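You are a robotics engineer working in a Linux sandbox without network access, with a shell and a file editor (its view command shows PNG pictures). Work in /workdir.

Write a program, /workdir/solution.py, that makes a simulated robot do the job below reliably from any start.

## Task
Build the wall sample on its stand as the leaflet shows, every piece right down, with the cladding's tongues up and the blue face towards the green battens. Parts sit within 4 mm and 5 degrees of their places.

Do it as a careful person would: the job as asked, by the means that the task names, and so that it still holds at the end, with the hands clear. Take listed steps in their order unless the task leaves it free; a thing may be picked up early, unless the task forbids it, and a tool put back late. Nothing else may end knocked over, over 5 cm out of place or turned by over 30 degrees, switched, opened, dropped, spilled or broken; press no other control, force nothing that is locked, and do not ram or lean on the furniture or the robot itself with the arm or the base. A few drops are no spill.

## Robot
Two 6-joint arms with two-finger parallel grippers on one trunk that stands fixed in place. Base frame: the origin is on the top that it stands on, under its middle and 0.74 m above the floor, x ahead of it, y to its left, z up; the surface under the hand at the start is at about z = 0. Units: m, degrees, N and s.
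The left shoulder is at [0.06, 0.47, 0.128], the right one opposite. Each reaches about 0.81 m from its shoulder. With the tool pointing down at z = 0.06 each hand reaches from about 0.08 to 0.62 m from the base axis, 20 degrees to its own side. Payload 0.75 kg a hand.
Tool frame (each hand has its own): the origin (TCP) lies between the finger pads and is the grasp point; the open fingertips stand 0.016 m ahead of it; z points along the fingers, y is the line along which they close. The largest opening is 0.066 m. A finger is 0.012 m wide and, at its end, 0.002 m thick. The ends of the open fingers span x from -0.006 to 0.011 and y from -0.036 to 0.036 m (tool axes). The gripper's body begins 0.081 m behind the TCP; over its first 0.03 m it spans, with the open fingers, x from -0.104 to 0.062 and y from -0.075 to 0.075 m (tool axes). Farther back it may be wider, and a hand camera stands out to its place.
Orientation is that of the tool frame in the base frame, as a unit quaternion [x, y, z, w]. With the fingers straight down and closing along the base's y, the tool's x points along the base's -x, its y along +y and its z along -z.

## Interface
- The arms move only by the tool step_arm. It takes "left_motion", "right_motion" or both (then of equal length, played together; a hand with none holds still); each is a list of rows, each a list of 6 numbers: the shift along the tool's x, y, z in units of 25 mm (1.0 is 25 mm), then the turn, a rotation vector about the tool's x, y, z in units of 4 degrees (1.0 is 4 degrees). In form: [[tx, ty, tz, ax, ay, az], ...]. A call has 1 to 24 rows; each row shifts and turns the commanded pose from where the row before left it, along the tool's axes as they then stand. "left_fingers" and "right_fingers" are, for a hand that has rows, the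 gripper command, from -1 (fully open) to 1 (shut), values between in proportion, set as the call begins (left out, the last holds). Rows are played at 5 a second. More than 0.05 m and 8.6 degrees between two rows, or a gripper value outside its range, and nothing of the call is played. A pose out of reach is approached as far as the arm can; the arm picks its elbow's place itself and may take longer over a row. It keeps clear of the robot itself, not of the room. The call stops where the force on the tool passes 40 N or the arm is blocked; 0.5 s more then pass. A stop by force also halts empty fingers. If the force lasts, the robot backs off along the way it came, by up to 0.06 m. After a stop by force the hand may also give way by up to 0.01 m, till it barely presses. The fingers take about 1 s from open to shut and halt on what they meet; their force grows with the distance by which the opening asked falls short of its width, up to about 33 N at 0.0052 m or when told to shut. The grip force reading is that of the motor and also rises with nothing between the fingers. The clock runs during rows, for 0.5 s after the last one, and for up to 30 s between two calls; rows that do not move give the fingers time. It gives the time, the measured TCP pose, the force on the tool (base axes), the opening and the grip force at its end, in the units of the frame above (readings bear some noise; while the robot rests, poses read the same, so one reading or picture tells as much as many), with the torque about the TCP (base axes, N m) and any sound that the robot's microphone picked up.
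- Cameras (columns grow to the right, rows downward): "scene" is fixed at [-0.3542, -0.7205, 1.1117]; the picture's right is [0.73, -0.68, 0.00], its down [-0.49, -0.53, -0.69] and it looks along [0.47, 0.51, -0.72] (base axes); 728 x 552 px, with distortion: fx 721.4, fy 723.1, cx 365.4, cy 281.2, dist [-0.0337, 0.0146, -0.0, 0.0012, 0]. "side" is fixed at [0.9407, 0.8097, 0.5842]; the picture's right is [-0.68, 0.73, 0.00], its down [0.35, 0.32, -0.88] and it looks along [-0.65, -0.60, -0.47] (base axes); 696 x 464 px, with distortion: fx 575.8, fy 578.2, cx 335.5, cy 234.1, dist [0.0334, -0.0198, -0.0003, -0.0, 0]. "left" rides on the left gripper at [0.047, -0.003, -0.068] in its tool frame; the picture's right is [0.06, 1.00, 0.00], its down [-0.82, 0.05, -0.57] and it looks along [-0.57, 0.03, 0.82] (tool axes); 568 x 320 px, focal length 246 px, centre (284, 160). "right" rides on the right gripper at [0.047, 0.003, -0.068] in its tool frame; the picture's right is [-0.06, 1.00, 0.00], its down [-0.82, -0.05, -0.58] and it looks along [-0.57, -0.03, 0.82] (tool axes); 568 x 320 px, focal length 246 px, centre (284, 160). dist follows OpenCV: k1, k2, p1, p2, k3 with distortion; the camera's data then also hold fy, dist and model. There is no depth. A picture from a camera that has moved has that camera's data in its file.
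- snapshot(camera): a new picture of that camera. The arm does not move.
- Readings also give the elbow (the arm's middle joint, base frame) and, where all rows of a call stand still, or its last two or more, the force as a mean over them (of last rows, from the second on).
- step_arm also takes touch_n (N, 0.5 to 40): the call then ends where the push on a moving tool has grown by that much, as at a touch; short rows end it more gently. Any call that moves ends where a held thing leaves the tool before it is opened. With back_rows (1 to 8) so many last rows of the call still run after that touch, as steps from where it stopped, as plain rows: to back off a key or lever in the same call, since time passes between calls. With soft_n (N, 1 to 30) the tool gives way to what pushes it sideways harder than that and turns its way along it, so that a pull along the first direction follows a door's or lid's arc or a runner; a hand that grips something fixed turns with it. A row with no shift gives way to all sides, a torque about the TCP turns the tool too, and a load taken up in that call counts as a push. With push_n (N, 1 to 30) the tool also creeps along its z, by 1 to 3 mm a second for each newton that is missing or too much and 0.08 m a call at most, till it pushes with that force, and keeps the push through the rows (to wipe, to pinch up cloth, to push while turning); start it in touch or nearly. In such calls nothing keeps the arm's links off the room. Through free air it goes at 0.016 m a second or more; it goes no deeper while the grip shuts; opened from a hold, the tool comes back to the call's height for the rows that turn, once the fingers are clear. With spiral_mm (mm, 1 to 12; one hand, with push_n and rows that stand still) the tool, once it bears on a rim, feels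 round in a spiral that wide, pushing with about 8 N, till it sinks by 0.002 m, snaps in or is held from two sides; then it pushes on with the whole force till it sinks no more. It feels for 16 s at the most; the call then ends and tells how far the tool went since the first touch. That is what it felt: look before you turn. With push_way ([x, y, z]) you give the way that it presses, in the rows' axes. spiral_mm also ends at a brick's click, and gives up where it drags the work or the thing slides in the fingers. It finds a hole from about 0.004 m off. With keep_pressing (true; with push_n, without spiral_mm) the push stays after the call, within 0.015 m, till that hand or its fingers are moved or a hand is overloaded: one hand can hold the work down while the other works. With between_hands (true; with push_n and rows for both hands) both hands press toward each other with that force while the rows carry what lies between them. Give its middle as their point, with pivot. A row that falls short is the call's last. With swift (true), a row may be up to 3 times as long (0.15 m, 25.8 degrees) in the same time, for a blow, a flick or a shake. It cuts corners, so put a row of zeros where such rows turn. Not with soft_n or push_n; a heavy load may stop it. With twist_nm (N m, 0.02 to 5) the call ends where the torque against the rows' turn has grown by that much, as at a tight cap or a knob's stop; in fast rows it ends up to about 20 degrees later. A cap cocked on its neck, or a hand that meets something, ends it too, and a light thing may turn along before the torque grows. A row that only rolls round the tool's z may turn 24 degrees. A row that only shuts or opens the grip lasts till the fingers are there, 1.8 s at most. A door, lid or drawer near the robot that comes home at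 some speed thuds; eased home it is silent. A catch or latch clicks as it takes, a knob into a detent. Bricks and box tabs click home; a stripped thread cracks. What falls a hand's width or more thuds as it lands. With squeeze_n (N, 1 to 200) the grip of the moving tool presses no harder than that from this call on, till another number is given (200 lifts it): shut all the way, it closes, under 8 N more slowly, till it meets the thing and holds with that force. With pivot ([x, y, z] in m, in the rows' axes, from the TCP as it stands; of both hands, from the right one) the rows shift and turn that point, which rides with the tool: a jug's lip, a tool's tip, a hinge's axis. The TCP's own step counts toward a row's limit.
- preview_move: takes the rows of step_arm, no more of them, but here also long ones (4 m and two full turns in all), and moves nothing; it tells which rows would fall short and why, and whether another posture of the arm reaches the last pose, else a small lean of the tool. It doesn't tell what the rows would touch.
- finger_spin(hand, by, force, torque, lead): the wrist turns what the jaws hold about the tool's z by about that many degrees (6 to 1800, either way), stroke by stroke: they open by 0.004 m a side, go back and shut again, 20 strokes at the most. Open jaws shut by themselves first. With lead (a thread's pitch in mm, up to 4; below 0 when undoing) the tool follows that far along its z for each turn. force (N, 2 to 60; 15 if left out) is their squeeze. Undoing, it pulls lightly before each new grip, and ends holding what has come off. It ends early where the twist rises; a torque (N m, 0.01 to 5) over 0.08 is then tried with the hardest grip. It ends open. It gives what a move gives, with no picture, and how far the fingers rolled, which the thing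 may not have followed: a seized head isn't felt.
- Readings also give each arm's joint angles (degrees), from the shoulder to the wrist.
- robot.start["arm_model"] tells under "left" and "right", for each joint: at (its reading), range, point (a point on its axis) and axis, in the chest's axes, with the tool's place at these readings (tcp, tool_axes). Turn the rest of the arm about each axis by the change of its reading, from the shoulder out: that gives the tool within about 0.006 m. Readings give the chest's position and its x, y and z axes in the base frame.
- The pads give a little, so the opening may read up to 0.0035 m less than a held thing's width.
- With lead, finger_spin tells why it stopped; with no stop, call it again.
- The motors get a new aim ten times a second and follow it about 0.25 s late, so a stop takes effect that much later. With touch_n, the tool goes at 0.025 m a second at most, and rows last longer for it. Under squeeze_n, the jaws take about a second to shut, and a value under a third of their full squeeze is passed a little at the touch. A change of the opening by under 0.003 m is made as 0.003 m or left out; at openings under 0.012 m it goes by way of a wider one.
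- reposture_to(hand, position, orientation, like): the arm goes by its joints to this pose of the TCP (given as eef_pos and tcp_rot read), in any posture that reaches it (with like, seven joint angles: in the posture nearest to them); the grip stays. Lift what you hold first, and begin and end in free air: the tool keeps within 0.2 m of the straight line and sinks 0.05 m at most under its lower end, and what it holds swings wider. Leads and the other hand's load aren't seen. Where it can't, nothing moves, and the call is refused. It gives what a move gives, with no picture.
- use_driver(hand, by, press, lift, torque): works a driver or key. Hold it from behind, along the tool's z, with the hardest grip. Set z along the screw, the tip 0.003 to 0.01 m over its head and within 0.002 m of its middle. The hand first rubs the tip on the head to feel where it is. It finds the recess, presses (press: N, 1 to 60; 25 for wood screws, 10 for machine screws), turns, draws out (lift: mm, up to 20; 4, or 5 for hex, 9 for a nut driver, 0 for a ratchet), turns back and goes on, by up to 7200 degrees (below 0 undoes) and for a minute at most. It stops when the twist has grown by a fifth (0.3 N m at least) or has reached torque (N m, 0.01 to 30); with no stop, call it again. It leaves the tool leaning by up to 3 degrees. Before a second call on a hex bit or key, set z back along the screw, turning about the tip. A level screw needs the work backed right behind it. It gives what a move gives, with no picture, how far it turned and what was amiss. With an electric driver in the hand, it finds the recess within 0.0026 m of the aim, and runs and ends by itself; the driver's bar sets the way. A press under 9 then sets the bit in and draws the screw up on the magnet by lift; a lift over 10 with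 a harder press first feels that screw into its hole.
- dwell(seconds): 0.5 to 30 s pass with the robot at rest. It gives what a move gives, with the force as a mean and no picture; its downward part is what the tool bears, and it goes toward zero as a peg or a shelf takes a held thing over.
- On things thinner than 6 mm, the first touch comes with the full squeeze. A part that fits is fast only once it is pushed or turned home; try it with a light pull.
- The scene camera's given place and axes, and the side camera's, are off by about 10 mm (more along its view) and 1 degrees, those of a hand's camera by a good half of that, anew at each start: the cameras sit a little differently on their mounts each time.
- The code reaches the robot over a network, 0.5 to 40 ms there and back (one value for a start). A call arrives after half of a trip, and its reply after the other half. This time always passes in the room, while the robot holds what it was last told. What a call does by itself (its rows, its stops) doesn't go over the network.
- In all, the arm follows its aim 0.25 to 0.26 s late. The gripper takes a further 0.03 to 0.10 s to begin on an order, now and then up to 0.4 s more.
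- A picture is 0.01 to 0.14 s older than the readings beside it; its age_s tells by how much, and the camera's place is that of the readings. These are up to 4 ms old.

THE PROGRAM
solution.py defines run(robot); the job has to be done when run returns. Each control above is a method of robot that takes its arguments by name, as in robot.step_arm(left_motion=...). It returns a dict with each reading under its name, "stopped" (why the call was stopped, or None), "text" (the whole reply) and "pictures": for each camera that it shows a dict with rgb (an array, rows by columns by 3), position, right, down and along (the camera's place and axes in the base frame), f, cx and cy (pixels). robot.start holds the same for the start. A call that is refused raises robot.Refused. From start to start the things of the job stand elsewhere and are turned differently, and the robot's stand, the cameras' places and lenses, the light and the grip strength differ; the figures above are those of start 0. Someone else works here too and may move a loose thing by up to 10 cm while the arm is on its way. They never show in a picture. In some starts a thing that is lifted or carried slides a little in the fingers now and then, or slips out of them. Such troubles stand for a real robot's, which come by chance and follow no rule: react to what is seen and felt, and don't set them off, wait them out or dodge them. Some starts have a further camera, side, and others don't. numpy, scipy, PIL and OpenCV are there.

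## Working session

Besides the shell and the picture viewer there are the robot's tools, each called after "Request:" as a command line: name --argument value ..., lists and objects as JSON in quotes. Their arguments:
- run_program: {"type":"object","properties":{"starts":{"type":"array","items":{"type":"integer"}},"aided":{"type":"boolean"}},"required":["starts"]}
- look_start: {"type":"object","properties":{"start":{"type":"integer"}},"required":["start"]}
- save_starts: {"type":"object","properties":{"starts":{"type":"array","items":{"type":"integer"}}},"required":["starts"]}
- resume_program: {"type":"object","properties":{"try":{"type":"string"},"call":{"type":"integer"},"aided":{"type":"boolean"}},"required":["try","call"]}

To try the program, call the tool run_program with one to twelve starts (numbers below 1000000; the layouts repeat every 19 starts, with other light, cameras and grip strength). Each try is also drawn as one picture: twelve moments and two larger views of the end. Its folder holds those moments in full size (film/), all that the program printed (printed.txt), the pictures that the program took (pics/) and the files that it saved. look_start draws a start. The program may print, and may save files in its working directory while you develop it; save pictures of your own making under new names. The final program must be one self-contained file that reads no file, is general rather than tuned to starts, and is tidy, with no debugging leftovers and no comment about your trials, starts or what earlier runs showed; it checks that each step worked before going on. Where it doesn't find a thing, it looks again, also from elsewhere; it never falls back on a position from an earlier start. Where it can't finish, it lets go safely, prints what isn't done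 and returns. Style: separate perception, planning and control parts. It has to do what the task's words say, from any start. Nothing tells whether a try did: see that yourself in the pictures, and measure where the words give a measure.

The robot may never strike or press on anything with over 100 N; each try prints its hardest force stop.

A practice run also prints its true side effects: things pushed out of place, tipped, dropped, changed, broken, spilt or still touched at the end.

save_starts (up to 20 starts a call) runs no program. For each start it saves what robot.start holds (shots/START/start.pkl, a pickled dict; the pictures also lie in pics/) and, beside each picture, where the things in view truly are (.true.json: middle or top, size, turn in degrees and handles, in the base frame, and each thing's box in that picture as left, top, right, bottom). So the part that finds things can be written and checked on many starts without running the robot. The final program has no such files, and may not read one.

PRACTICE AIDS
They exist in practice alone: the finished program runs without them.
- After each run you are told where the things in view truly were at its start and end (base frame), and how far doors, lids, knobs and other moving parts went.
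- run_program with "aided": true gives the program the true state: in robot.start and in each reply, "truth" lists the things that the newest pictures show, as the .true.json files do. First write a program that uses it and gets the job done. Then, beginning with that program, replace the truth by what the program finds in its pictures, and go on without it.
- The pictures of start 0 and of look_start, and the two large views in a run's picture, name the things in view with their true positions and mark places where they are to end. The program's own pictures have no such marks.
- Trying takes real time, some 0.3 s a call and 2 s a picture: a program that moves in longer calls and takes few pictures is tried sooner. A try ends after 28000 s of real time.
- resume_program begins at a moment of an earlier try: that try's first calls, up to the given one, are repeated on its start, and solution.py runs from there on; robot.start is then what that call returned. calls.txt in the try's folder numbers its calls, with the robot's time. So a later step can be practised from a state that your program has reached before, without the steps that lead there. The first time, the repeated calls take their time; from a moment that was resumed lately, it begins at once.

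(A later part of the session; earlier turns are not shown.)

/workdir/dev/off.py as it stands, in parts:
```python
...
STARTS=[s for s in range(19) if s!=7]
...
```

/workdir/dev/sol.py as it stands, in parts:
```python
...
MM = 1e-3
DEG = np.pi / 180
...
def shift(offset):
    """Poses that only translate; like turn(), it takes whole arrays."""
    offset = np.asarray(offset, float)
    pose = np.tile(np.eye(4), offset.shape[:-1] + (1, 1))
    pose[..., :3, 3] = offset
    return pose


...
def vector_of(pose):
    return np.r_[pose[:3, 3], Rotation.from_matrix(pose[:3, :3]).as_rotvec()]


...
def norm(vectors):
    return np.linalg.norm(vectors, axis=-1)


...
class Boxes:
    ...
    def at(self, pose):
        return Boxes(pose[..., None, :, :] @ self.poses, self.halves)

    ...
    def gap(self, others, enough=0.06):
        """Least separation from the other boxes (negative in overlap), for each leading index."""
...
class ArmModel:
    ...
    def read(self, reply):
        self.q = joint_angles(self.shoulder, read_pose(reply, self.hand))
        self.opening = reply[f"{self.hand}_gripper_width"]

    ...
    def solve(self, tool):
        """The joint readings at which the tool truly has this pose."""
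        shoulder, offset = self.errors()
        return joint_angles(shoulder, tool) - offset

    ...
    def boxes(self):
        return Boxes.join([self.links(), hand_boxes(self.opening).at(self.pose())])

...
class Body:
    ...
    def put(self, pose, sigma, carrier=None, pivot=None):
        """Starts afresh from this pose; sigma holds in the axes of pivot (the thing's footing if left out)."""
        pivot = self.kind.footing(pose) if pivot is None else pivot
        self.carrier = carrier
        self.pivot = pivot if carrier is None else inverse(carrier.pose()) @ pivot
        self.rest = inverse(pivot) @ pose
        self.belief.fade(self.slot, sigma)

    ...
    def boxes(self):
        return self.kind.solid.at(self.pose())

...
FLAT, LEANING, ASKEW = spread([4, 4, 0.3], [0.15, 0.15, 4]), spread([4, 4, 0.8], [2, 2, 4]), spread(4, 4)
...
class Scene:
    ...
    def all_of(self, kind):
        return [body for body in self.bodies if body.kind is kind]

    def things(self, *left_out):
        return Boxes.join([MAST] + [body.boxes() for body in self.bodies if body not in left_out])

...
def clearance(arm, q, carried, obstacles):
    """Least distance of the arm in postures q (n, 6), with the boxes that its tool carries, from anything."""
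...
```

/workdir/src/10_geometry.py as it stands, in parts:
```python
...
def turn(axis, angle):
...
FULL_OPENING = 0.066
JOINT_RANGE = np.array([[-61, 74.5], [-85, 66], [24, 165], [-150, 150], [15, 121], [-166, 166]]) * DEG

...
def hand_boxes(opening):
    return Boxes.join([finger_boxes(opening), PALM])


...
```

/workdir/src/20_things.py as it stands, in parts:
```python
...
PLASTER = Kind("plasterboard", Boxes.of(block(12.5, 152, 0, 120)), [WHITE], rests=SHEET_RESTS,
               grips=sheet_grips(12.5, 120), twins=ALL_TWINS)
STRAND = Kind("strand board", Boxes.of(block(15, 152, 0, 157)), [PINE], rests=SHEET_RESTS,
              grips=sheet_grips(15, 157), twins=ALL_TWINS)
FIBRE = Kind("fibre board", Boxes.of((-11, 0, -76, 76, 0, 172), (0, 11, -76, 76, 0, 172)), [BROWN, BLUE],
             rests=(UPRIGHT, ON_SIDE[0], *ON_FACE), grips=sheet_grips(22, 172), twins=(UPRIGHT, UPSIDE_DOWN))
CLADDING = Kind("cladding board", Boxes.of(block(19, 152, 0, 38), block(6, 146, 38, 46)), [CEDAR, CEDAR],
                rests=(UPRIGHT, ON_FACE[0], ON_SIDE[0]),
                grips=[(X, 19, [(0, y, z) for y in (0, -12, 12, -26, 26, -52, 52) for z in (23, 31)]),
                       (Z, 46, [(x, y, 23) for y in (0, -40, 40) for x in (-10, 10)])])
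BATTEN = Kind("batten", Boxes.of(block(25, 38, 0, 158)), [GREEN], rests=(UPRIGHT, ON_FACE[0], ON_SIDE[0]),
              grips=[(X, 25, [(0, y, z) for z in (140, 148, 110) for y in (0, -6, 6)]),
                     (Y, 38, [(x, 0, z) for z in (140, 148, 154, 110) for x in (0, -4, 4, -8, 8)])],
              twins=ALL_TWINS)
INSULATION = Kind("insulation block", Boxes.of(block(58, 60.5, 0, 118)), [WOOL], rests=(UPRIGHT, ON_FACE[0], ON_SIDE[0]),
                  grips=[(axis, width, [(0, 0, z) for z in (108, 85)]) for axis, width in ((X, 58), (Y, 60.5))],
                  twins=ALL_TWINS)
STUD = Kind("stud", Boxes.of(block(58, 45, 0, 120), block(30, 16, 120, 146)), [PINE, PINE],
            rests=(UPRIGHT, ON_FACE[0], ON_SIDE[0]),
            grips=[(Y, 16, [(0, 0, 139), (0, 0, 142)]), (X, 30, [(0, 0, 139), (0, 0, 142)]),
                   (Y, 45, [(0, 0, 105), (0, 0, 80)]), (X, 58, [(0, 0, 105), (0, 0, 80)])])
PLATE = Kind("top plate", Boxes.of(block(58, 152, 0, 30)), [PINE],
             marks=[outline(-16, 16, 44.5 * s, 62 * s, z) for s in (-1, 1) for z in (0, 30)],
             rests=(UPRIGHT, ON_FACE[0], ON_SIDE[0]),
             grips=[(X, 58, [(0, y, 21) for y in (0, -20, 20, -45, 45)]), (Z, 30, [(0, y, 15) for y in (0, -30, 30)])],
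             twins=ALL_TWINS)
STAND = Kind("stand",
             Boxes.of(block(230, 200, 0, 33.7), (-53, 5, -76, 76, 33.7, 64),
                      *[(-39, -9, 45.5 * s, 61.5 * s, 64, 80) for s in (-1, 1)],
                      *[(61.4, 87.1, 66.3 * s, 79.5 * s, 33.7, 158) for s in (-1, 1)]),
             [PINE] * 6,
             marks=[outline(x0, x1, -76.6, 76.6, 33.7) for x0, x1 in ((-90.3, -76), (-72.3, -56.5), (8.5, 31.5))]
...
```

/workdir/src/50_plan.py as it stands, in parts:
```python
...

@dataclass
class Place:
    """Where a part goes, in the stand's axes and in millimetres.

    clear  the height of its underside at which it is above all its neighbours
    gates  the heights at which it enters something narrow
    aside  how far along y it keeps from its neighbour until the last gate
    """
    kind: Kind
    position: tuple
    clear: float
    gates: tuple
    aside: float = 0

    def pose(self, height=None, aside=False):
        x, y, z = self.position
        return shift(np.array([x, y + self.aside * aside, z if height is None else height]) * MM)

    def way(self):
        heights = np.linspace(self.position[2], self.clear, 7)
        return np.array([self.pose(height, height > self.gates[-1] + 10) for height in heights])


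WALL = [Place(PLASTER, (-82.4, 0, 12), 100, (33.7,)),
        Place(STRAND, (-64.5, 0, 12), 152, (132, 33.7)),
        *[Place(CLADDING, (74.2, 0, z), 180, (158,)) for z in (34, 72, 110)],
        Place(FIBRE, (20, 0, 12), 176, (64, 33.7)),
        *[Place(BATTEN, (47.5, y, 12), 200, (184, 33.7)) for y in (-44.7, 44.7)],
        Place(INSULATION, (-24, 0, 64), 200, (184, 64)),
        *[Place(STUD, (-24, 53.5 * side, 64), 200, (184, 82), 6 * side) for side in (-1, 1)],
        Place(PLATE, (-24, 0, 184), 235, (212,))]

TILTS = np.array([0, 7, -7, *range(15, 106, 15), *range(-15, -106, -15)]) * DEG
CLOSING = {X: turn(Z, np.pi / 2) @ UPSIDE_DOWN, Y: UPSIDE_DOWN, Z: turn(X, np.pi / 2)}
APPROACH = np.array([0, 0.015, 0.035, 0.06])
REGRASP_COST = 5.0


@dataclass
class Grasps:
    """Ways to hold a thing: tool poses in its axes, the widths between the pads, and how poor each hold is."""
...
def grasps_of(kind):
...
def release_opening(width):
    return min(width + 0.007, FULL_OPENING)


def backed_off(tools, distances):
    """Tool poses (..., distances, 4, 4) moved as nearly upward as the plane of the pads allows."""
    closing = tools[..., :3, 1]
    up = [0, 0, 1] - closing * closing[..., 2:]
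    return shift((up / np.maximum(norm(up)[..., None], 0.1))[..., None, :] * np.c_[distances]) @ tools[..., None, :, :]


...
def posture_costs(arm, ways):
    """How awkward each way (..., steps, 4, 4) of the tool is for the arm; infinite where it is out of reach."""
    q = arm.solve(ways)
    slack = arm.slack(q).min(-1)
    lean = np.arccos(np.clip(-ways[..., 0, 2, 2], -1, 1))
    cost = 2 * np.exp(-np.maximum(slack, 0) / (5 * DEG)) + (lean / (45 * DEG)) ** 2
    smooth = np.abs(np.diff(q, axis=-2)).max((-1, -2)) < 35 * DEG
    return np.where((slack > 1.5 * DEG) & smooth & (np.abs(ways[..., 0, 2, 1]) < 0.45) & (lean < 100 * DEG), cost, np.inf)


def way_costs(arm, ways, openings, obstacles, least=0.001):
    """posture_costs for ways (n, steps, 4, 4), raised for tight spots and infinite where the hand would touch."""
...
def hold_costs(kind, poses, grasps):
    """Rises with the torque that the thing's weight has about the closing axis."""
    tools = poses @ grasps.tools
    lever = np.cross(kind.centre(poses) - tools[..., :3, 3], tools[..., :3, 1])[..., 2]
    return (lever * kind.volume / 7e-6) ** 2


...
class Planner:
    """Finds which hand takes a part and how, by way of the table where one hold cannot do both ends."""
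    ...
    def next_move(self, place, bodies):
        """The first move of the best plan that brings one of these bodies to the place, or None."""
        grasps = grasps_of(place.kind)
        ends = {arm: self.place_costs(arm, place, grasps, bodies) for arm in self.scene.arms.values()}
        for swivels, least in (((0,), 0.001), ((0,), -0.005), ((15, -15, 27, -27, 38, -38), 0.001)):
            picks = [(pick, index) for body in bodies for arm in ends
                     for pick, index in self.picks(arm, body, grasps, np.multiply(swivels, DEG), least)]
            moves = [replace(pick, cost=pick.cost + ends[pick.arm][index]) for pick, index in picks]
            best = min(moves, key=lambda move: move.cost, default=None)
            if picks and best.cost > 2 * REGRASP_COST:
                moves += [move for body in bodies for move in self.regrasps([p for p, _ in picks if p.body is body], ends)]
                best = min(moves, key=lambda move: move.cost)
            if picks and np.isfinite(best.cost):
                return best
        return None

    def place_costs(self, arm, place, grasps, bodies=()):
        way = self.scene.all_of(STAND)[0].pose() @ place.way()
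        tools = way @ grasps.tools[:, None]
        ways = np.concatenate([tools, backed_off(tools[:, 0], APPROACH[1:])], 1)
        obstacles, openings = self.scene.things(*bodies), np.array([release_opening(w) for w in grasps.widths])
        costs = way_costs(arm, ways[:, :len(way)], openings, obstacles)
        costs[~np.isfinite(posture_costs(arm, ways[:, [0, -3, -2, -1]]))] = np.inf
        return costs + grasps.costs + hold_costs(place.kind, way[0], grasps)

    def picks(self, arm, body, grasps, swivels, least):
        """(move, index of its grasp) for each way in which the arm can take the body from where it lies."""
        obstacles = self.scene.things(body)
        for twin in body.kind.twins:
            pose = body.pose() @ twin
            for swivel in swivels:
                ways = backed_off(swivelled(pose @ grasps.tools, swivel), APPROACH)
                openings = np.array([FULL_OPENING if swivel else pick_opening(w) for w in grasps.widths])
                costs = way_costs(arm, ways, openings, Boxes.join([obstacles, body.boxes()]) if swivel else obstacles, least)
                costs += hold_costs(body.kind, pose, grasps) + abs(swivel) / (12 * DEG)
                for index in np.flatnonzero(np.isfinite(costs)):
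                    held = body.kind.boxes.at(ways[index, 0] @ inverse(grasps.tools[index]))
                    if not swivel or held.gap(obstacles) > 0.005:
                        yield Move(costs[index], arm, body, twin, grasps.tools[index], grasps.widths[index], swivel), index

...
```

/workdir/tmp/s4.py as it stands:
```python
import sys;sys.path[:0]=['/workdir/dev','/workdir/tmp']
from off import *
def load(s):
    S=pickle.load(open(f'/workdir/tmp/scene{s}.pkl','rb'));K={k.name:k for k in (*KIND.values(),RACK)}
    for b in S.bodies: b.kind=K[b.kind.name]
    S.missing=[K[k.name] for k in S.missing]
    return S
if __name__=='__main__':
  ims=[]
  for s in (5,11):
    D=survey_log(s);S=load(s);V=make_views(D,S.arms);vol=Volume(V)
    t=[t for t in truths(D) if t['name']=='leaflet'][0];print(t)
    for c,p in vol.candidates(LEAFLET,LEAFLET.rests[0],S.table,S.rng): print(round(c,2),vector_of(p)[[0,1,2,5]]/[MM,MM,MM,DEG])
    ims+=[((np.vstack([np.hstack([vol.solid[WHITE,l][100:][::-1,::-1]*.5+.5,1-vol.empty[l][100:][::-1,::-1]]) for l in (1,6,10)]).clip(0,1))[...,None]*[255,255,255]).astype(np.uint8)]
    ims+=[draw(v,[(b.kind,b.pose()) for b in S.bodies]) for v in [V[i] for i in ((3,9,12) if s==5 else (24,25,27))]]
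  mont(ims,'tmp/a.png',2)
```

```bash
cd /workdir && python3 - <<'E'
p='/workdir/src/50_plan.py';s=open(p).read()
i=s.index("@dataclass\nclass Place");j=s.index("TILTS = ")
s=s[:i]+'''@dataclass
class Place:
    """Where a part goes, and the stops on its way there, in the stand's axes and in millimetres.

    between  the first stop lies between the wall's layers, so the part comes in from above or from an end
    slides   the channels guide it, so it can be let go early where the hand has no room lower down
    """
    kind: Kind
    stops: list
    between: bool = False
    slides: bool = False

    def pose(self):
        return shift(np.multiply(self.stops[-1], MM))

    def ways(self):
        """(cost, stops in metres) for each way in."""
        x, y, z = self.stops[0]
        end = 105 + self.kind.boxes.halves[0, 1] / MM
        if self.between:
            ways = [(cost, [entry, *self.stops]) for cost, entry in ((0, (x, y, 192)), (1, (x, end, z)), (1, (x, -end, z)))]
        else:
            ways = [(0, self.stops)]
        if self.slides:
            lowest = self.stops[-1][2]
            ways += [(8 + (height - lowest) / 8, [*self.stops[:-1], (x, y, height)]) for height in range(lowest + 10, 121, 12)]
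        return [(cost, np.multiply(stops, MM)) for cost, stops in ways]


# In the order of the leaflet's steps.
WALL = [Place(PLASTER, [(-88, 0, 85), (-82.4, 0, 39), (-82.4, 0, 12)]),
        Place(STRAND, [(-40, 0, 102), (-64, 0, 72), (-64.5, 0, 39), (-64.5, 0, 12)], between=True),
        *[Place(CLADDING, [(74.2, 0, 185), (74.2, 0, 163), (74.2, 0, z)], slides=True) for z in (34, 72, 110)],
        *[Place(BATTEN, [(15, y, 102), (47.5, y, 39), (47.5, y, 12)], between=True) for y in (-44.7, 44.7)],
        Place(FIBRE, [(-5, 0, 102), (20, 0, 70), (20, 0, 39), (20, 0, 12)], between=True),
        Place(INSULATION, [(-24, 0, 205), (-24, 0, 189), (-24, 0, 70), (-24, 0, 64)]),
        *[Place(STUD, [(-24, y * side, z) for y, z in ((60, 205), (60, 189), (60, 92), (53.5, 87), (53.5, 64))]) for side in (-1, 1)],
        Place(PLATE, [(-24, 0, 238), (-24, 0, 217), (-24, 0, 184)])]

'''+s[j:]
s=s.replace("TILTS = np.array([0, 7, -7, *range(15, 106, 15), *range(-15, -106, -15)]) * DEG","TILTS = np.array([0] + [tilt * side for tilt in (7, 14, 21, 30, 45, 60, 75, 90) for side in (-1, 1)]) * DEG")
i=s.index("    def place_costs");j=s.index("    def picks(")
s=s[:i]+'''    def insertions(self, arm, place, grasps, bodies, least=0.001):
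        """The cost of each way to the place (rows) with each grasp (columns)."""
        stand, obstacles = self.scene.all_of(STAND)[0].pose(), self.scene.things(*bodies)
        openings, rows = np.array([release_opening(width) for width in grasps.widths]), []
        for cost, stops in place.ways():
            legs = [stand @ shift(np.linspace(a, b, int(norm(b - a) / 0.02) + 2)) for a, b in zip(stops, stops[1:])]
            tools = np.concatenate(legs)[::-1] @ grasps.tools[:, None]
            costs = cost + way_costs(arm, tools, openings, obstacles, least)
            costs[~np.isfinite(posture_costs(arm, backed_off(tools[:, 0], APPROACH[:3])))] = np.inf
            blocked = place.between and place.kind.boxes.at(legs[0]).gap(obstacles).min() < 0.012
            rows.append(costs + (np.inf if blocked else 0))
        return np.array(rows) + grasps.costs + hold_costs(place.kind, stand @ place.pose(), grasps)

'''+s[j:]
s=s.replace("self.place_costs(arm, place, grasps, bodies) for","self.insertions(arm, place, grasps, bodies).min(0) for")
open(p,'w').write(s)
p='/workdir/src/20_things.py';s=open(p).read()
s=s.replace("for y in (0, -12, 12, -26, 26, -52, 52) for z in (23, 31)]","for y in (0, -20, 20, -32, 32, -48, 48) for z in (24, 33)]")
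s=s.replace("""grips=[(X, 25, [(0, y, z) for z in (140, 148, 110) for y in (0, -6, 6)]),
                     (Y, 38, [(x, 0, z) for z in (140, 148, 154, 110) for x in (0, -4, 4, -8, 8)])],""",
"""grips=[(Y, 38, [(x, 0, z) for z in (140, 149, 110) for x in (0, -5, 5)]), (X, 25, [(0, 0, z) for z in (140, 149, 110)])],""")
open(p,'w').write(s)
E
cat > tmp/p2.py <<'E'
from s4 import *
def work(s):
    S=load(s);P=Planner(S);st=S.all_of(STAND)[0];done=[];v=vector_of(st.pose());out=f'{s:2} ({v[0]:.2f},{v[1]:5.2f},{v[5]/DEG:4.0f}) '
    for pl in WALL:
        bodies=[b for b in S.all_of(pl.kind) if b not in done];g=grasps_of(pl.kind);txt=pl.kind.name[:2]+' '
        for a in S.arms.values():
            c=P.insertions(a,pl,g,bodies);i,j=np.unravel_index(c.argmin(),c.shape)
            txt+=f"{c[i,j]:2.0f}{' abcdefgh'[i]}" if np.isfinite(c[i,j]) else ' - '
        b=bodies[0];b.put(st.pose()@pl.pose(),FLAT,st);done.append(b);out+=txt+'|'
    return out
from multiprocessing import Pool
for o in Pool(2).imap(work,STARTS): print(o)
E
python3 tmp/p2.py
```

```text
 0 (0.20, 0.10, 175) pl  0  1 |st  1  2 |cl 21g - |cl 16c - |cl  3  - |ba  2  - |ba  4a - |fi  2  - |in  1  - |st  1  4 |st  2  3 |to  2  4 |
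 1 (0.21,-0.04,  87) pl  -  0 |st  -  2 |cl 16d17e|cl 11a12b|cl  1  2 |ba  4  2 |ba  -  - |fi  -  - |in  -  1 |st  2  1 |st  -  - |to  -  2 |
 2 (0.27, 0.13, 168) pl  0  1 |st  1  3a|cl  2  - |cl  1  - |cl  1  - |ba  2  - |ba  3  - |fi  1  5a|in  1  - |st  1  - |st  1  3 |to  2  3 |
 3 (0.24, 0.02, -94) pl  0  - |st  2  - |cl  -  2 |cl  -  1 |cl  -  1 |ba  2  3 |ba  2  3a|fi  -  - |in  1  - |st  2  4 |st  1  2 |to  2  - |
 4 (0.23,-0.08,-105) pl  0  0 |st  -  4a|cl  -  2 |cl  -  1 |cl  -  1 |ba  5  3 |ba  -  2 |fi  -  3 |in  2  1 |st  2  3 |st  3  2 |to  -  2 |
 5 (0.23, 0.13, -71) pl  0  - |st  1  - |cl  2  - |cl  1  - |cl  1  - |ba  2  - |ba  1  - |fi  1  - |in  1  - |st  1  4 |st  1  - |to  2  - |
 6 (0.19, 0.15,  92) pl  0  - |st  1  - |cl  3  - |cl  1  - |cl  1  - |ba  2  - |ba  3  - |fi  1  - |in  1  - |st  1  3 |st  2  - |to  2  - |
 8 (0.32, 0.02,  83) pl  2  0 |st  -  - |cl  2  - |cl  1  - |cl  1  - |ba  3a 4 |ba  2  2 |fi  -  - |in  -  1 |st  2  2 |st  1  2 |to  3  4 |
 9 (0.26, 0.02, -81) pl  0  - |st  3a - |cl  -  2 |cl  -  1 |cl  -  1 |ba  3  3 |ba  2  5a|fi  -  - |in  1  - |st  3  2 |st  2  2 |to  2  - |
10 (0.28, 0.05, -83) pl  0  - |st  1  - |cl  3  2 |cl  2  1 |cl  2  1 |ba  2  4 |ba  1  - |fi  -  - |in  1  - |st  2  3 |st  1  3 |to  2  - |
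11 (0.19,-0.09,-101) pl  1  1 |st  -  3a|cl  -  2 |cl  -  1 |cl  -  1 |ba  -  - |ba  4  2 |fi  -  2 |in  2  2 |st  4  3 |st  2  1 |to  -  2 |
12 (0.25, 0.16, -94) pl  0  - |st  1  - |cl  2  - |cl  1  - |cl  1  - |ba  2  - |ba  1  - |fi  1  - |in  1  - |st  1  - |st  1  - |to  2  - |
13 (0.31,-0.08, -89) pl  0  0 |st  -  2 |cl  -  2 |cl  -  1 |cl  -  1 |ba  4  2 |ba  -  2 |fi  -  2 |in  4  1 |st  2  1 |st  3  2 |to  -  2 |
14 (0.20, 0.08,  -3) pl  -  - |st  3  - |cl  2  4 |cl  1  1 |cl  1  1 |ba  -  - |ba  2  - |fi  1  4 |in  2  - |st  3  4 |st  2  - |to  3  8 |
15 (0.29, 0.14,  90) pl  0  - |st  1  - |cl  2  - |cl  1  - |cl  1  - |ba  2  - |ba  2  - |fi  1  - |in  1  4 |st  1  3 |st  1  3 |to  2  - |
16 (0.20,-0.02, -76) pl  1  - |st  4  - |cl  -  2 |cl  -  1 |cl  -  1 |ba  -  3 |ba  2  2 |fi  -  - |in  5  2 |st  4  3 |st  2  2 |to  3  3 |
17 (0.33, 0.15,-158) pl  0  - |st  1  - |cl  2 20f|cl  1 15c|cl  1  2 |ba  2  - |ba  4  - |fi  1  - |in  1  - |st  1  - |st  2  - |to  2  5 |
18 (0.21,-0.06,  -7) pl  -  - |st  4  - |cl  4  2 |cl  1  1 |cl  1  1 |ba  -  2 |ba  4a - |fi  3a 1 |in  -  2 |st  3  2 |st  2  3 |to  3  3 |
```

```bash
cd /workdir && python3 - <<'E'
p='/workdir/src/50_plan.py';s=open(p).read()
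i=s.index("@dataclass\nclass Place");j=s.index("TILTS = ")
s=s[:i]+'''@dataclass
class Place:
    """Where a part goes, and the stops on its way there, in the stand's axes and in millimetres.

    From the height `guided` down the stand holds it, so it can be let go there if the hand has no room lower.
    """
    kind: Kind
    stops: list
    guided: float = 0

    def pose(self):
        return shift(np.multiply(self.stops[-1], MM))

    def ways(self):
        """(cost, stops in metres) for the whole way and for those that end early."""
        x, y, z = self.stops[-1]
        early = [(8 + (height - z) / 8, [*self.stops[:-1], (x, y, height)]) for height in range(z + 10, self.guided + 1, 12)]
        return [(cost, np.multiply(stops, MM)) for cost, stops in [(0, self.stops), *early]]


# In the order of the leaflet's steps.
WALL = [Place(PLASTER, [(-82.4, 0, 62), (-82.4, 0, 39), (-82.4, 0, 12)], 22),
        Place(STRAND, [(-38, 0, 100), (-64, 0, 72), (-64.5, 0, 39), (-64.5, 0, 12)], 22),
        *[Place(CLADDING, [(74.2, 0, 182), (74.2, 0, 163), (74.2, 0, z)], 120) for z in (34, 72, 110)],
        *[Place(BATTEN, [(26, y, 84), (47.5, y, 39), (47.5, y, 12)], 22) for y in (-44.7, 44.7)],
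        Place(FIBRE, [(0, 0, 100), (20, 0, 70), (20, 0, 39), (20, 0, 12)], 22),
        Place(INSULATION, [(-24, 0, 203), (-24, 0, 189), (-24, 0, 70), (-24, 0, 64)]),
        *[Place(STUD, [(-24, y * side, z) for y, z in ((60, 203), (60, 189), (60, 92), (53.5, 87), (53.5, 64))]) for side in (-1, 1)],
        Place(PLATE, [(-24, 0, 235), (-24, 0, 217), (-24, 0, 184)])]

'''+s[j:]
s=s.replace('''            blocked = place.between and place.kind.boxes.at(legs[0]).gap(obstacles).min() < 0.012
            rows.append(costs + (np.inf if blocked else 0))
''','''            rows.append(costs + np.minimum(posture_costs(arm, backed_off(tools[:, -1], [0, 0.04, 0.08])), 3))
''')
s=s.replace("slack > 1.5 * DEG","slack > DEG")
open(p,'w').write(s)
p='/workdir/src/20_things.py';s=open(p).read()
s=s.replace("""for z in (140, 149, 110) for x in (0, -5, 5)]), (X, 25, [(0, 0, z) for z in (140, 149, 110)])],""",
"""for z in (140, 148, 154, 110) for x in (0, -6, 6)]),
                     (X, 25, [(0, 0, z) for z in (140, 148, 154, 110)])],""")
open(p,'w').write(s)
p='/workdir/src/10_geometry.py';s=open(p).read()
s=s.replace("[[-61, 74.5], [-85, 66], [24, 165]","[[-62, 76], [-85, 68], [22, 165]")
open(p,'w').write(s)
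E
python3 tmp/p2.py; cat > tmp/p3.py <<'E'
from s4 import *
S=load(1);st=S.all_of(STAND)[0].pose();a=S.arms['right'];done=[]
for pl in WALL[:10]:
    b=[b for b in S.all_of(pl.kind) if b not in done][0];b.put(st@pl.pose(),FLAT);done.append(b)
for ax in (X,Y):
  for t in (-30,-14,0,14,30):
        W=st@shift(WALL[10].ways()[0][1])@shift([0,0,.142])@CLOSING[ax]@turn(Y,t*DEG);q=a.solve(W)
        print(ax,t,(q[0]/DEG).round(),(q[-1]/DEG).round(),posture_costs(a,W[None]),(clearance(a,q,hand_boxes(.03),S.things())/MM).round())
E
python3 tmp/p3.py
```

```text
 0 (0.20, 0.10, 175) pl  0  2 |st  1  4 |cl 23g - |cl 18c - |cl  5  - |ba  2  - |ba  3  - |fi  2  - |in  4  - |st  2  7 |st  3  5 |to  3  7 |
 1 (0.21,-0.04,  87) pl  -  0 |st  -  2 |cl 17d19d|cl 12a14a|cl  3  5 |ba  3  2 |ba  9  8 |fi  -  4 |in  -  2 |st  5  2 |st  -  7 |to  -  4 |
 2 (0.27, 0.13, 168) pl  0  2 |st  1  5 |cl  2  - |cl  1  - |cl  1  - |ba  1  - |ba  2  - |fi  1  7 |in  3  - |st  2  - |st  4  6 |to  2  6 |
 3 (0.24, 0.02, -94) pl  0  - |st  2  - |cl  -  3 |cl  -  1 |cl  -  1 |ba  3  4 |ba  2  2 |fi  4  - |in  2  - |st  3  6 |st  3  5 |to  4  - |
 4 (0.23,-0.08,-105) pl  1  1 |st  -  4 |cl  -  2 |cl  -  1 |cl  -  1 |ba  5  4 |ba  6  2 |fi  -  2 |in  5  3 |st  4  6 |st  6  3 |to  -  5 |
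 5 (0.23, 0.13, -71) pl  1  - |st  1  - |cl  2  7 |cl  1  6 |cl  1  6 |ba  3  6 |ba  1  8 |fi  1  - |in  1  - |st  4  7 |st  2  - |to  2  - |
 6 (0.19, 0.15,  92) pl  1  - |st  1  - |cl  3  - |cl  2  - |cl  1  - |ba  1  8 |ba  3  - |fi  1  - |in  2  - |st  2  6 |st  5  - |to  2  - |
 8 (0.32, 0.02,  83) pl  4  0 |st  5  4 |cl  2  - |cl  1  - |cl  1  - |ba  2  5 |ba  2  3 |fi  4  - |in  -  4 |st  5  5 |st  3  4 |to  6  7 |
 9 (0.26, 0.02, -81) pl  0  - |st  3  - |cl  -  3 |cl  -  2 |cl  -  1 |ba  4  3 |ba  2  2 |fi  4 20a|in  2  - |st  5  4 |st  3  5 |to  5  - |
10 (0.28, 0.05, -83) pl  1  - |st  2  - |cl  6  4 |cl  5  2 |cl  5  2 |ba  2  3 |ba  2  5 |fi  4  - |in  1  - |st  3  5 |st  3  6 |to  4  - |
11 (0.19,-0.09,-101) pl  1  1 |st  -  4 |cl  -  2 |cl  -  1 |cl  -  1 |ba  -  8 |ba  5  2 |fi  -  2 |in  5  3 |st  7  5 |st  5  2 |to  -  4 |
12 (0.25, 0.16, -94) pl  0  - |st  1  - |cl  2  - |cl  1  - |cl  1  - |ba  2  8 |ba  1  8 |fi  1  - |in  1  - |st  2  - |st  2  - |to  2  - |
13 (0.31,-0.08, -89) pl  1  2 |st  -  3 |cl  -  2 |cl  -  1 |cl  -  1 |ba  5  2 |ba  7  2 |fi  -  2 |in  7  4 |st  5  2 |st  6  5 |to  -  4 |
14 (0.20, 0.08,  -3) pl  7  - |st  4  - |cl  2  7 |cl  1  4 |cl  1  2 |ba  4 14a|ba  2 16a|fi  2  6 |in  5  - |st  4  7 |st  2  - |to  4  9 |
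15 (0.29, 0.14,  90) pl  0  5 |st  1  - |cl  2  - |cl  1  - |cl  1  - |ba  1  - |ba  1  8 |fi  1  - |in  3  7 |st  3  6 |st  2  6 |to  2  - |
16 (0.20,-0.02, -76) pl  2  - |st  4 16a|cl  -  2 |cl  -  1 |cl  -  1 |ba 18a 4 |ba  3  2 |fi 16a 4 |in  5  5 |st  6  5 |st  4  4 |to  6  6 |
17 (0.33, 0.15,-158) pl  0  - |st  1  - |cl  2 23f|cl  1 18c|cl  1  5 |ba  1 18a|ba  3 16a|fi  1 22a|in  4  - |st  2  - |st  4  - |to  2  8 |
18 (0.21,-0.06,  -7) pl  8  - |st  6  - |cl  7  2 |cl  4  1 |cl  2  1 |ba 15a 2 |ba  5  5 |fi  4  2 |in  -  5 |st  6  3 |st  4  6 |to  5  4 |
0 -30 [ 92.  15.  53. -32. 111.  82.] [ 91.  10.  87. -30.  86.  96.] [inf] [24. 24. 24. 26. 11.]
0 -14 [ 85.  17.  45. -15. 116.  80.] [ 84.  10.  83. -14.  86.  87.] [inf] [60. 60. 32. 27. 13.]
0 0 [ 78.  20.  40.   0. 120.  81.] [77. 11. 81.  0. 88. 80.] [inf] [60. 60. 34. 29. 14.]
0 14 [ 71.  22.  38.  17. 123.  83.] [71. 13. 79. 14. 92. 74.] [inf] [60. 60. 33. 28. 14.]
0 30 [ 65.  23.  39.  35. 123.  86.] [64. 17. 78. 28. 97. 68.] [inf] [60. 60. 33. 28. 12.]
1 -30 [ 80.  41.  12.  -9. 156. 165.] [ 79.  34.  50.  -4. 125. 170.] [inf] [-62. -62. -64. -64. -53.]
1 -14 [ 79.  37.  12.  -3. 144. 169.] [ 78.  21.  67.  -2. 105. 170.] [inf] [-64. -64. -21. -19.  -9.]
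1 0 [ 78.  20.  40.   0. 120. 171.] [ 77.  11.  81.   0.  88. 170.] [inf] [-41. -31.  34.  29.   8.]
1 14 [ 77.   6.  61.   3.  99. 170.] [ 76.   2.  94.   3.  70. 168.] [inf] [60. 60. 35. 30.  7.]
1 30 [ 75.  -6.  80.   6.  76. 168.] [ 74.  -7. 108.   8.  49. 163.] [inf] [60. 60. 35. 30.  7.]
```

```bash
cd /workdir && ls -la . src dev tmp | head -120 && wc -l src/*.py
```

```text
.:
total 76
drwxr-xr-x  9 agent agent  4096 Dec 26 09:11 .
drwxr-xr-x 22 root  root   4096 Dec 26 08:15 ..
-rw-r--r--  1 agent agent   279 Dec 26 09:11 build.py
drwxr-xr-x  3 agent agent  4096 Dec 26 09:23 dev
drwxr-xr-x  2 agent agent  4096 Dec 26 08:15 pics
drwxr-xr-x 30 agent agent  4096 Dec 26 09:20 runs
drwxr-xr-x 20 agent agent  4096 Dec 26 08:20 shots
-rw-r--r--  1 agent agent 28345 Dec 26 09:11 solution.py
drwxr-xr-x  2 agent agent  4096 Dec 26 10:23 src
drwxr-xr-x  3 agent agent  4096 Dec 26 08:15 start0
drwxr-xr-x  2 agent agent  4096 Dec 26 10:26 tmp

dev:
total 116
drwxr-xr-x 3 agent agent  4096 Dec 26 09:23 .
drwxr-xr-x 9 agent agent  4096 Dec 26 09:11 ..
drwxr-xr-x 2 agent agent  4096 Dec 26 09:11 __pycache__
-rw-r--r-- 1 agent agent  2556 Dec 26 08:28 collect.py
-rw-r--r-- 1 agent agent  1569 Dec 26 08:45 data.py
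-rw-r--r-- 1 agent agent  1318 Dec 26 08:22 kin0.py
-rw-r--r-- 1 agent agent  1905 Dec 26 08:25 kin1.py
-rw-r--r-- 1 agent agent  2172 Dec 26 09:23 off.py
-rw-r--r-- 1 agent agent   439 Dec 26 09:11 rec.py
-rw-r--r-- 1 agent agent 69131 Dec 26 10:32 sol.py
-rw-r--r-- 1 agent agent  7798 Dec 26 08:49 vis0.py
-rw-r--r-- 1 agent agent  1439 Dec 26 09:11 x_survey.py

src:
total 88
drwxr-xr-x 2 agent agent  4096 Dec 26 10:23 .
drwxr-xr-x 9 agent agent  4096 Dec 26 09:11 ..
-rw-r--r-- 1 agent agent  9797 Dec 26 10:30 10_geometry.py
-rw-r--r-- 1 agent agent  8177 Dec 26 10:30 20_things.py
-rw-r--r-- 1 agent agent  5342 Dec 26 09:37 30_belief.py
-rw-r--r-- 1 agent agent 11590 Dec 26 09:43 35_edges.py
-rw-r--r-- 1 agent agent  7142 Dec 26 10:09 40_search.py
-rw-r--r-- 1 agent agent  8403 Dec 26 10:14 45_scene.py
-rw-r--r-- 1 agent agent 11434 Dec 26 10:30 50_plan.py
-rw-r--r-- 1 agent agent  3366 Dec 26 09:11 55_route.py
-rw-r--r-- 1 agent agent  3880 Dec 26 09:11 60_control.py

tmp:
total 318028
drwxr-xr-x 2 agent agent      4096 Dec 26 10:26 .
drwxr-xr-x 9 agent agent      4096 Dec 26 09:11 ..
-rw-r--r-- 1 agent agent   1431472 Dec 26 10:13 a.png
-rw-r--r-- 1 agent agent      1824 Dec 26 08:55 armfit.py
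-rw-r--r-- 1 agent agent      1325 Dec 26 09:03 armfit2.py
-rw-r--r-- 1 agent agent      1703 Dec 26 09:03 armfit3.py
-rw-r--r-- 1 agent agent   1851982 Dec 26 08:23 b.png
-rw-r--r-- 1 agent agent     23035 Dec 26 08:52 ba.pkl
-rw-r--r-- 1 agent agent      3230 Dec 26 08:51 ba.py
-rw-r--r-- 1 agent agent    107488 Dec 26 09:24 cal0.pkl
-rw-r--r-- 1 agent agent    107488 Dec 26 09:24 cal1.pkl
-rw-r--r-- 1 agent agent    118932 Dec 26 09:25 cal10.pkl
-rw-r--r-- 1 agent agent    118932 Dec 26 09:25 cal11.pkl
-rw-r--r-- 1 agent agent    118932 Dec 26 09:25 cal12.pkl
-rw-r--r-- 1 agent agent    107488 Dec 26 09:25 cal13.pkl
-rw-r--r-- 1 agent agent    118932 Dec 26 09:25 cal14.pkl
-rw-r--r-- 1 agent agent    118932 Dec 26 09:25 cal15.pkl
-rw-r--r-- 1 agent agent    118932 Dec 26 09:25 cal16.pkl
-rw-r--r-- 1 agent agent    118932 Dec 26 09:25 cal17.pkl
-rw-r--r-- 1 agent agent    118932 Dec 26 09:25 cal18.pkl
-rw-r--r-- 1 agent agent    118932 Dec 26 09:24 cal2.pkl
-rw-r--r-- 1 agent agent    107488 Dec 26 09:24 cal3.pkl
-rw-r--r-- 1 agent agent    118932 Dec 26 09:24 cal4.pkl
-rw-r--r-- 1 agent agent    118932 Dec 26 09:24 cal5.pkl
-rw-r--r-- 1 agent agent    118932 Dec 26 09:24 cal6.pkl
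-rw-r--r-- 1 agent agent    107488 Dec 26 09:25 cal8.pkl
-rw-r--r-- 1 agent agent    118932 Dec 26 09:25 cal9.pkl
-rw-r--r-- 1 agent agent      1783 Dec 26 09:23 cal_truth.py
-rw-r--r-- 1 agent agent      7916 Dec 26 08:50 cams_005_start13.pkl
-rw-r--r-- 1 agent agent     10888 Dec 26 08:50 cams_005_start8.pkl
-rw-r--r-- 1 agent agent  30667950 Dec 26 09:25 col.pkl
-rw-r--r-- 1 agent agent      1017 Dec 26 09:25 colan.py
-rw-r--r-- 1 agent agent       573 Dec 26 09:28 colstat.py
-rw-r--r-- 1 agent agent      1854 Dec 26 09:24 coltrain.py
-rw-r--r-- 1 agent agent       867 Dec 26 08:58 fing.py
-rw-r--r-- 1 agent agent      1515 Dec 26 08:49 fit1.py
-rw-r--r-- 1 agent agent      1430 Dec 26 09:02 grip.py
-rw-r--r-- 1 agent agent 274847380 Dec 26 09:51 ims.pkl
-rw-r--r-- 1 agent agent   3520191 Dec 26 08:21 m1.png
-rw-r--r-- 1 agent agent   3845567 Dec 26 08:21 m2.png
-rw-r--r-- 1 agent agent   3103407 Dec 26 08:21 m3.png
-rw-r--r-- 1 agent agent      2769 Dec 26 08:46 manual.py
-rw-r--r-- 1 agent agent       614 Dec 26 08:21 mont.py
-rw-r--r-- 1 agent agent     82504 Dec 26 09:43 p.out
-rw-r--r-- 1 agent agent       874 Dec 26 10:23 p1.py
-rw-r--r-- 1 agent agent       671 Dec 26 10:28 p2.py
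-rw-r--r-- 1 agent agent       485 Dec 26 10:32 p3.py
-rw-r--r-- 1 agent agent       206 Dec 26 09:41 prof.py
-rw-r--r-- 1 agent agent      1002 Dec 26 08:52 rect.py
-rw-r--r-- 1 agent agent      1427 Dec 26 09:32 s1.py
-rw-r--r-- 1 agent agent      1563 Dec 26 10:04 s2.py
-rw-r--r-- 1 agent agent      1197 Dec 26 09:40 s3.py
-rw-r--r-- 1 agent agent       933 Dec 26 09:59 s4.py
-rw-r--r-- 1 agent agent       489 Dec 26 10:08 s5.py
-rw-r--r-- 1 agent agent       640 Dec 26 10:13 s6.py
-rw-r--r-- 1 agent agent    217282 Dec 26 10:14 scene0.pkl
-rw-r--r-- 1 agent agent    217299 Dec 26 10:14 scene1.pkl
-rw-r--r-- 1 agent agent    217315 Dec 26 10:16 scene10.pkl
-rw-r--r-- 1 agent agent    217331 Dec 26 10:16 scene11.pkl
-rw-r--r-- 1 agent agent    217298 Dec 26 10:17 scene12.pkl
-rw-r--r-- 1 agent agent    217329 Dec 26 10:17 scene13.pkl
-rw-r--r-- 1 agent agent    217330 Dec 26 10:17 scene14.pkl
-rw-r--r-- 1 agent agent    217274 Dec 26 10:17 scene15.pkl
-rw-r--r-- 1 agent agent    217315 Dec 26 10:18 scene16.pkl
-rw-r--r-- 1 agent agent    217315 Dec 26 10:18 scene17.pkl
-rw-r--r-- 1 agent agent    217328 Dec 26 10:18 scene18.pkl
-rw-r--r-- 1 agent agent    217273 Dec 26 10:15 scene2.pkl
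-rw-r--r-- 1 agent agent    217330 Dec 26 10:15 scene3.pkl
-rw-r--r-- 1 agent agent    217322 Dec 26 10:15 scene4.pkl
-rw-r--r-- 1 agent agent    217314 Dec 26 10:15 scene5.pkl
-rw-r--r-- 1 agent agent    217312 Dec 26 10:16 scene6.pkl
-rw-r--r-- 1 agent agent    217299 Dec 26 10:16 scene8.pkl
-rw-r--r-- 1 agent agent    217328 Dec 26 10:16 scene9.pkl
-rw-r--r-- 1 agent agent      2528 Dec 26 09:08 survey_design.py
  242 src/10_geometry.py
  141 src/20_things.py
  136 src/30_belief.py
  209 src/35_edges.py
  117 src/40_search.py
  161 src/45_scene.py
  218 src/50_plan.py
   75 src/55_route.py
   80 src/60_control.py
 1379 total
```

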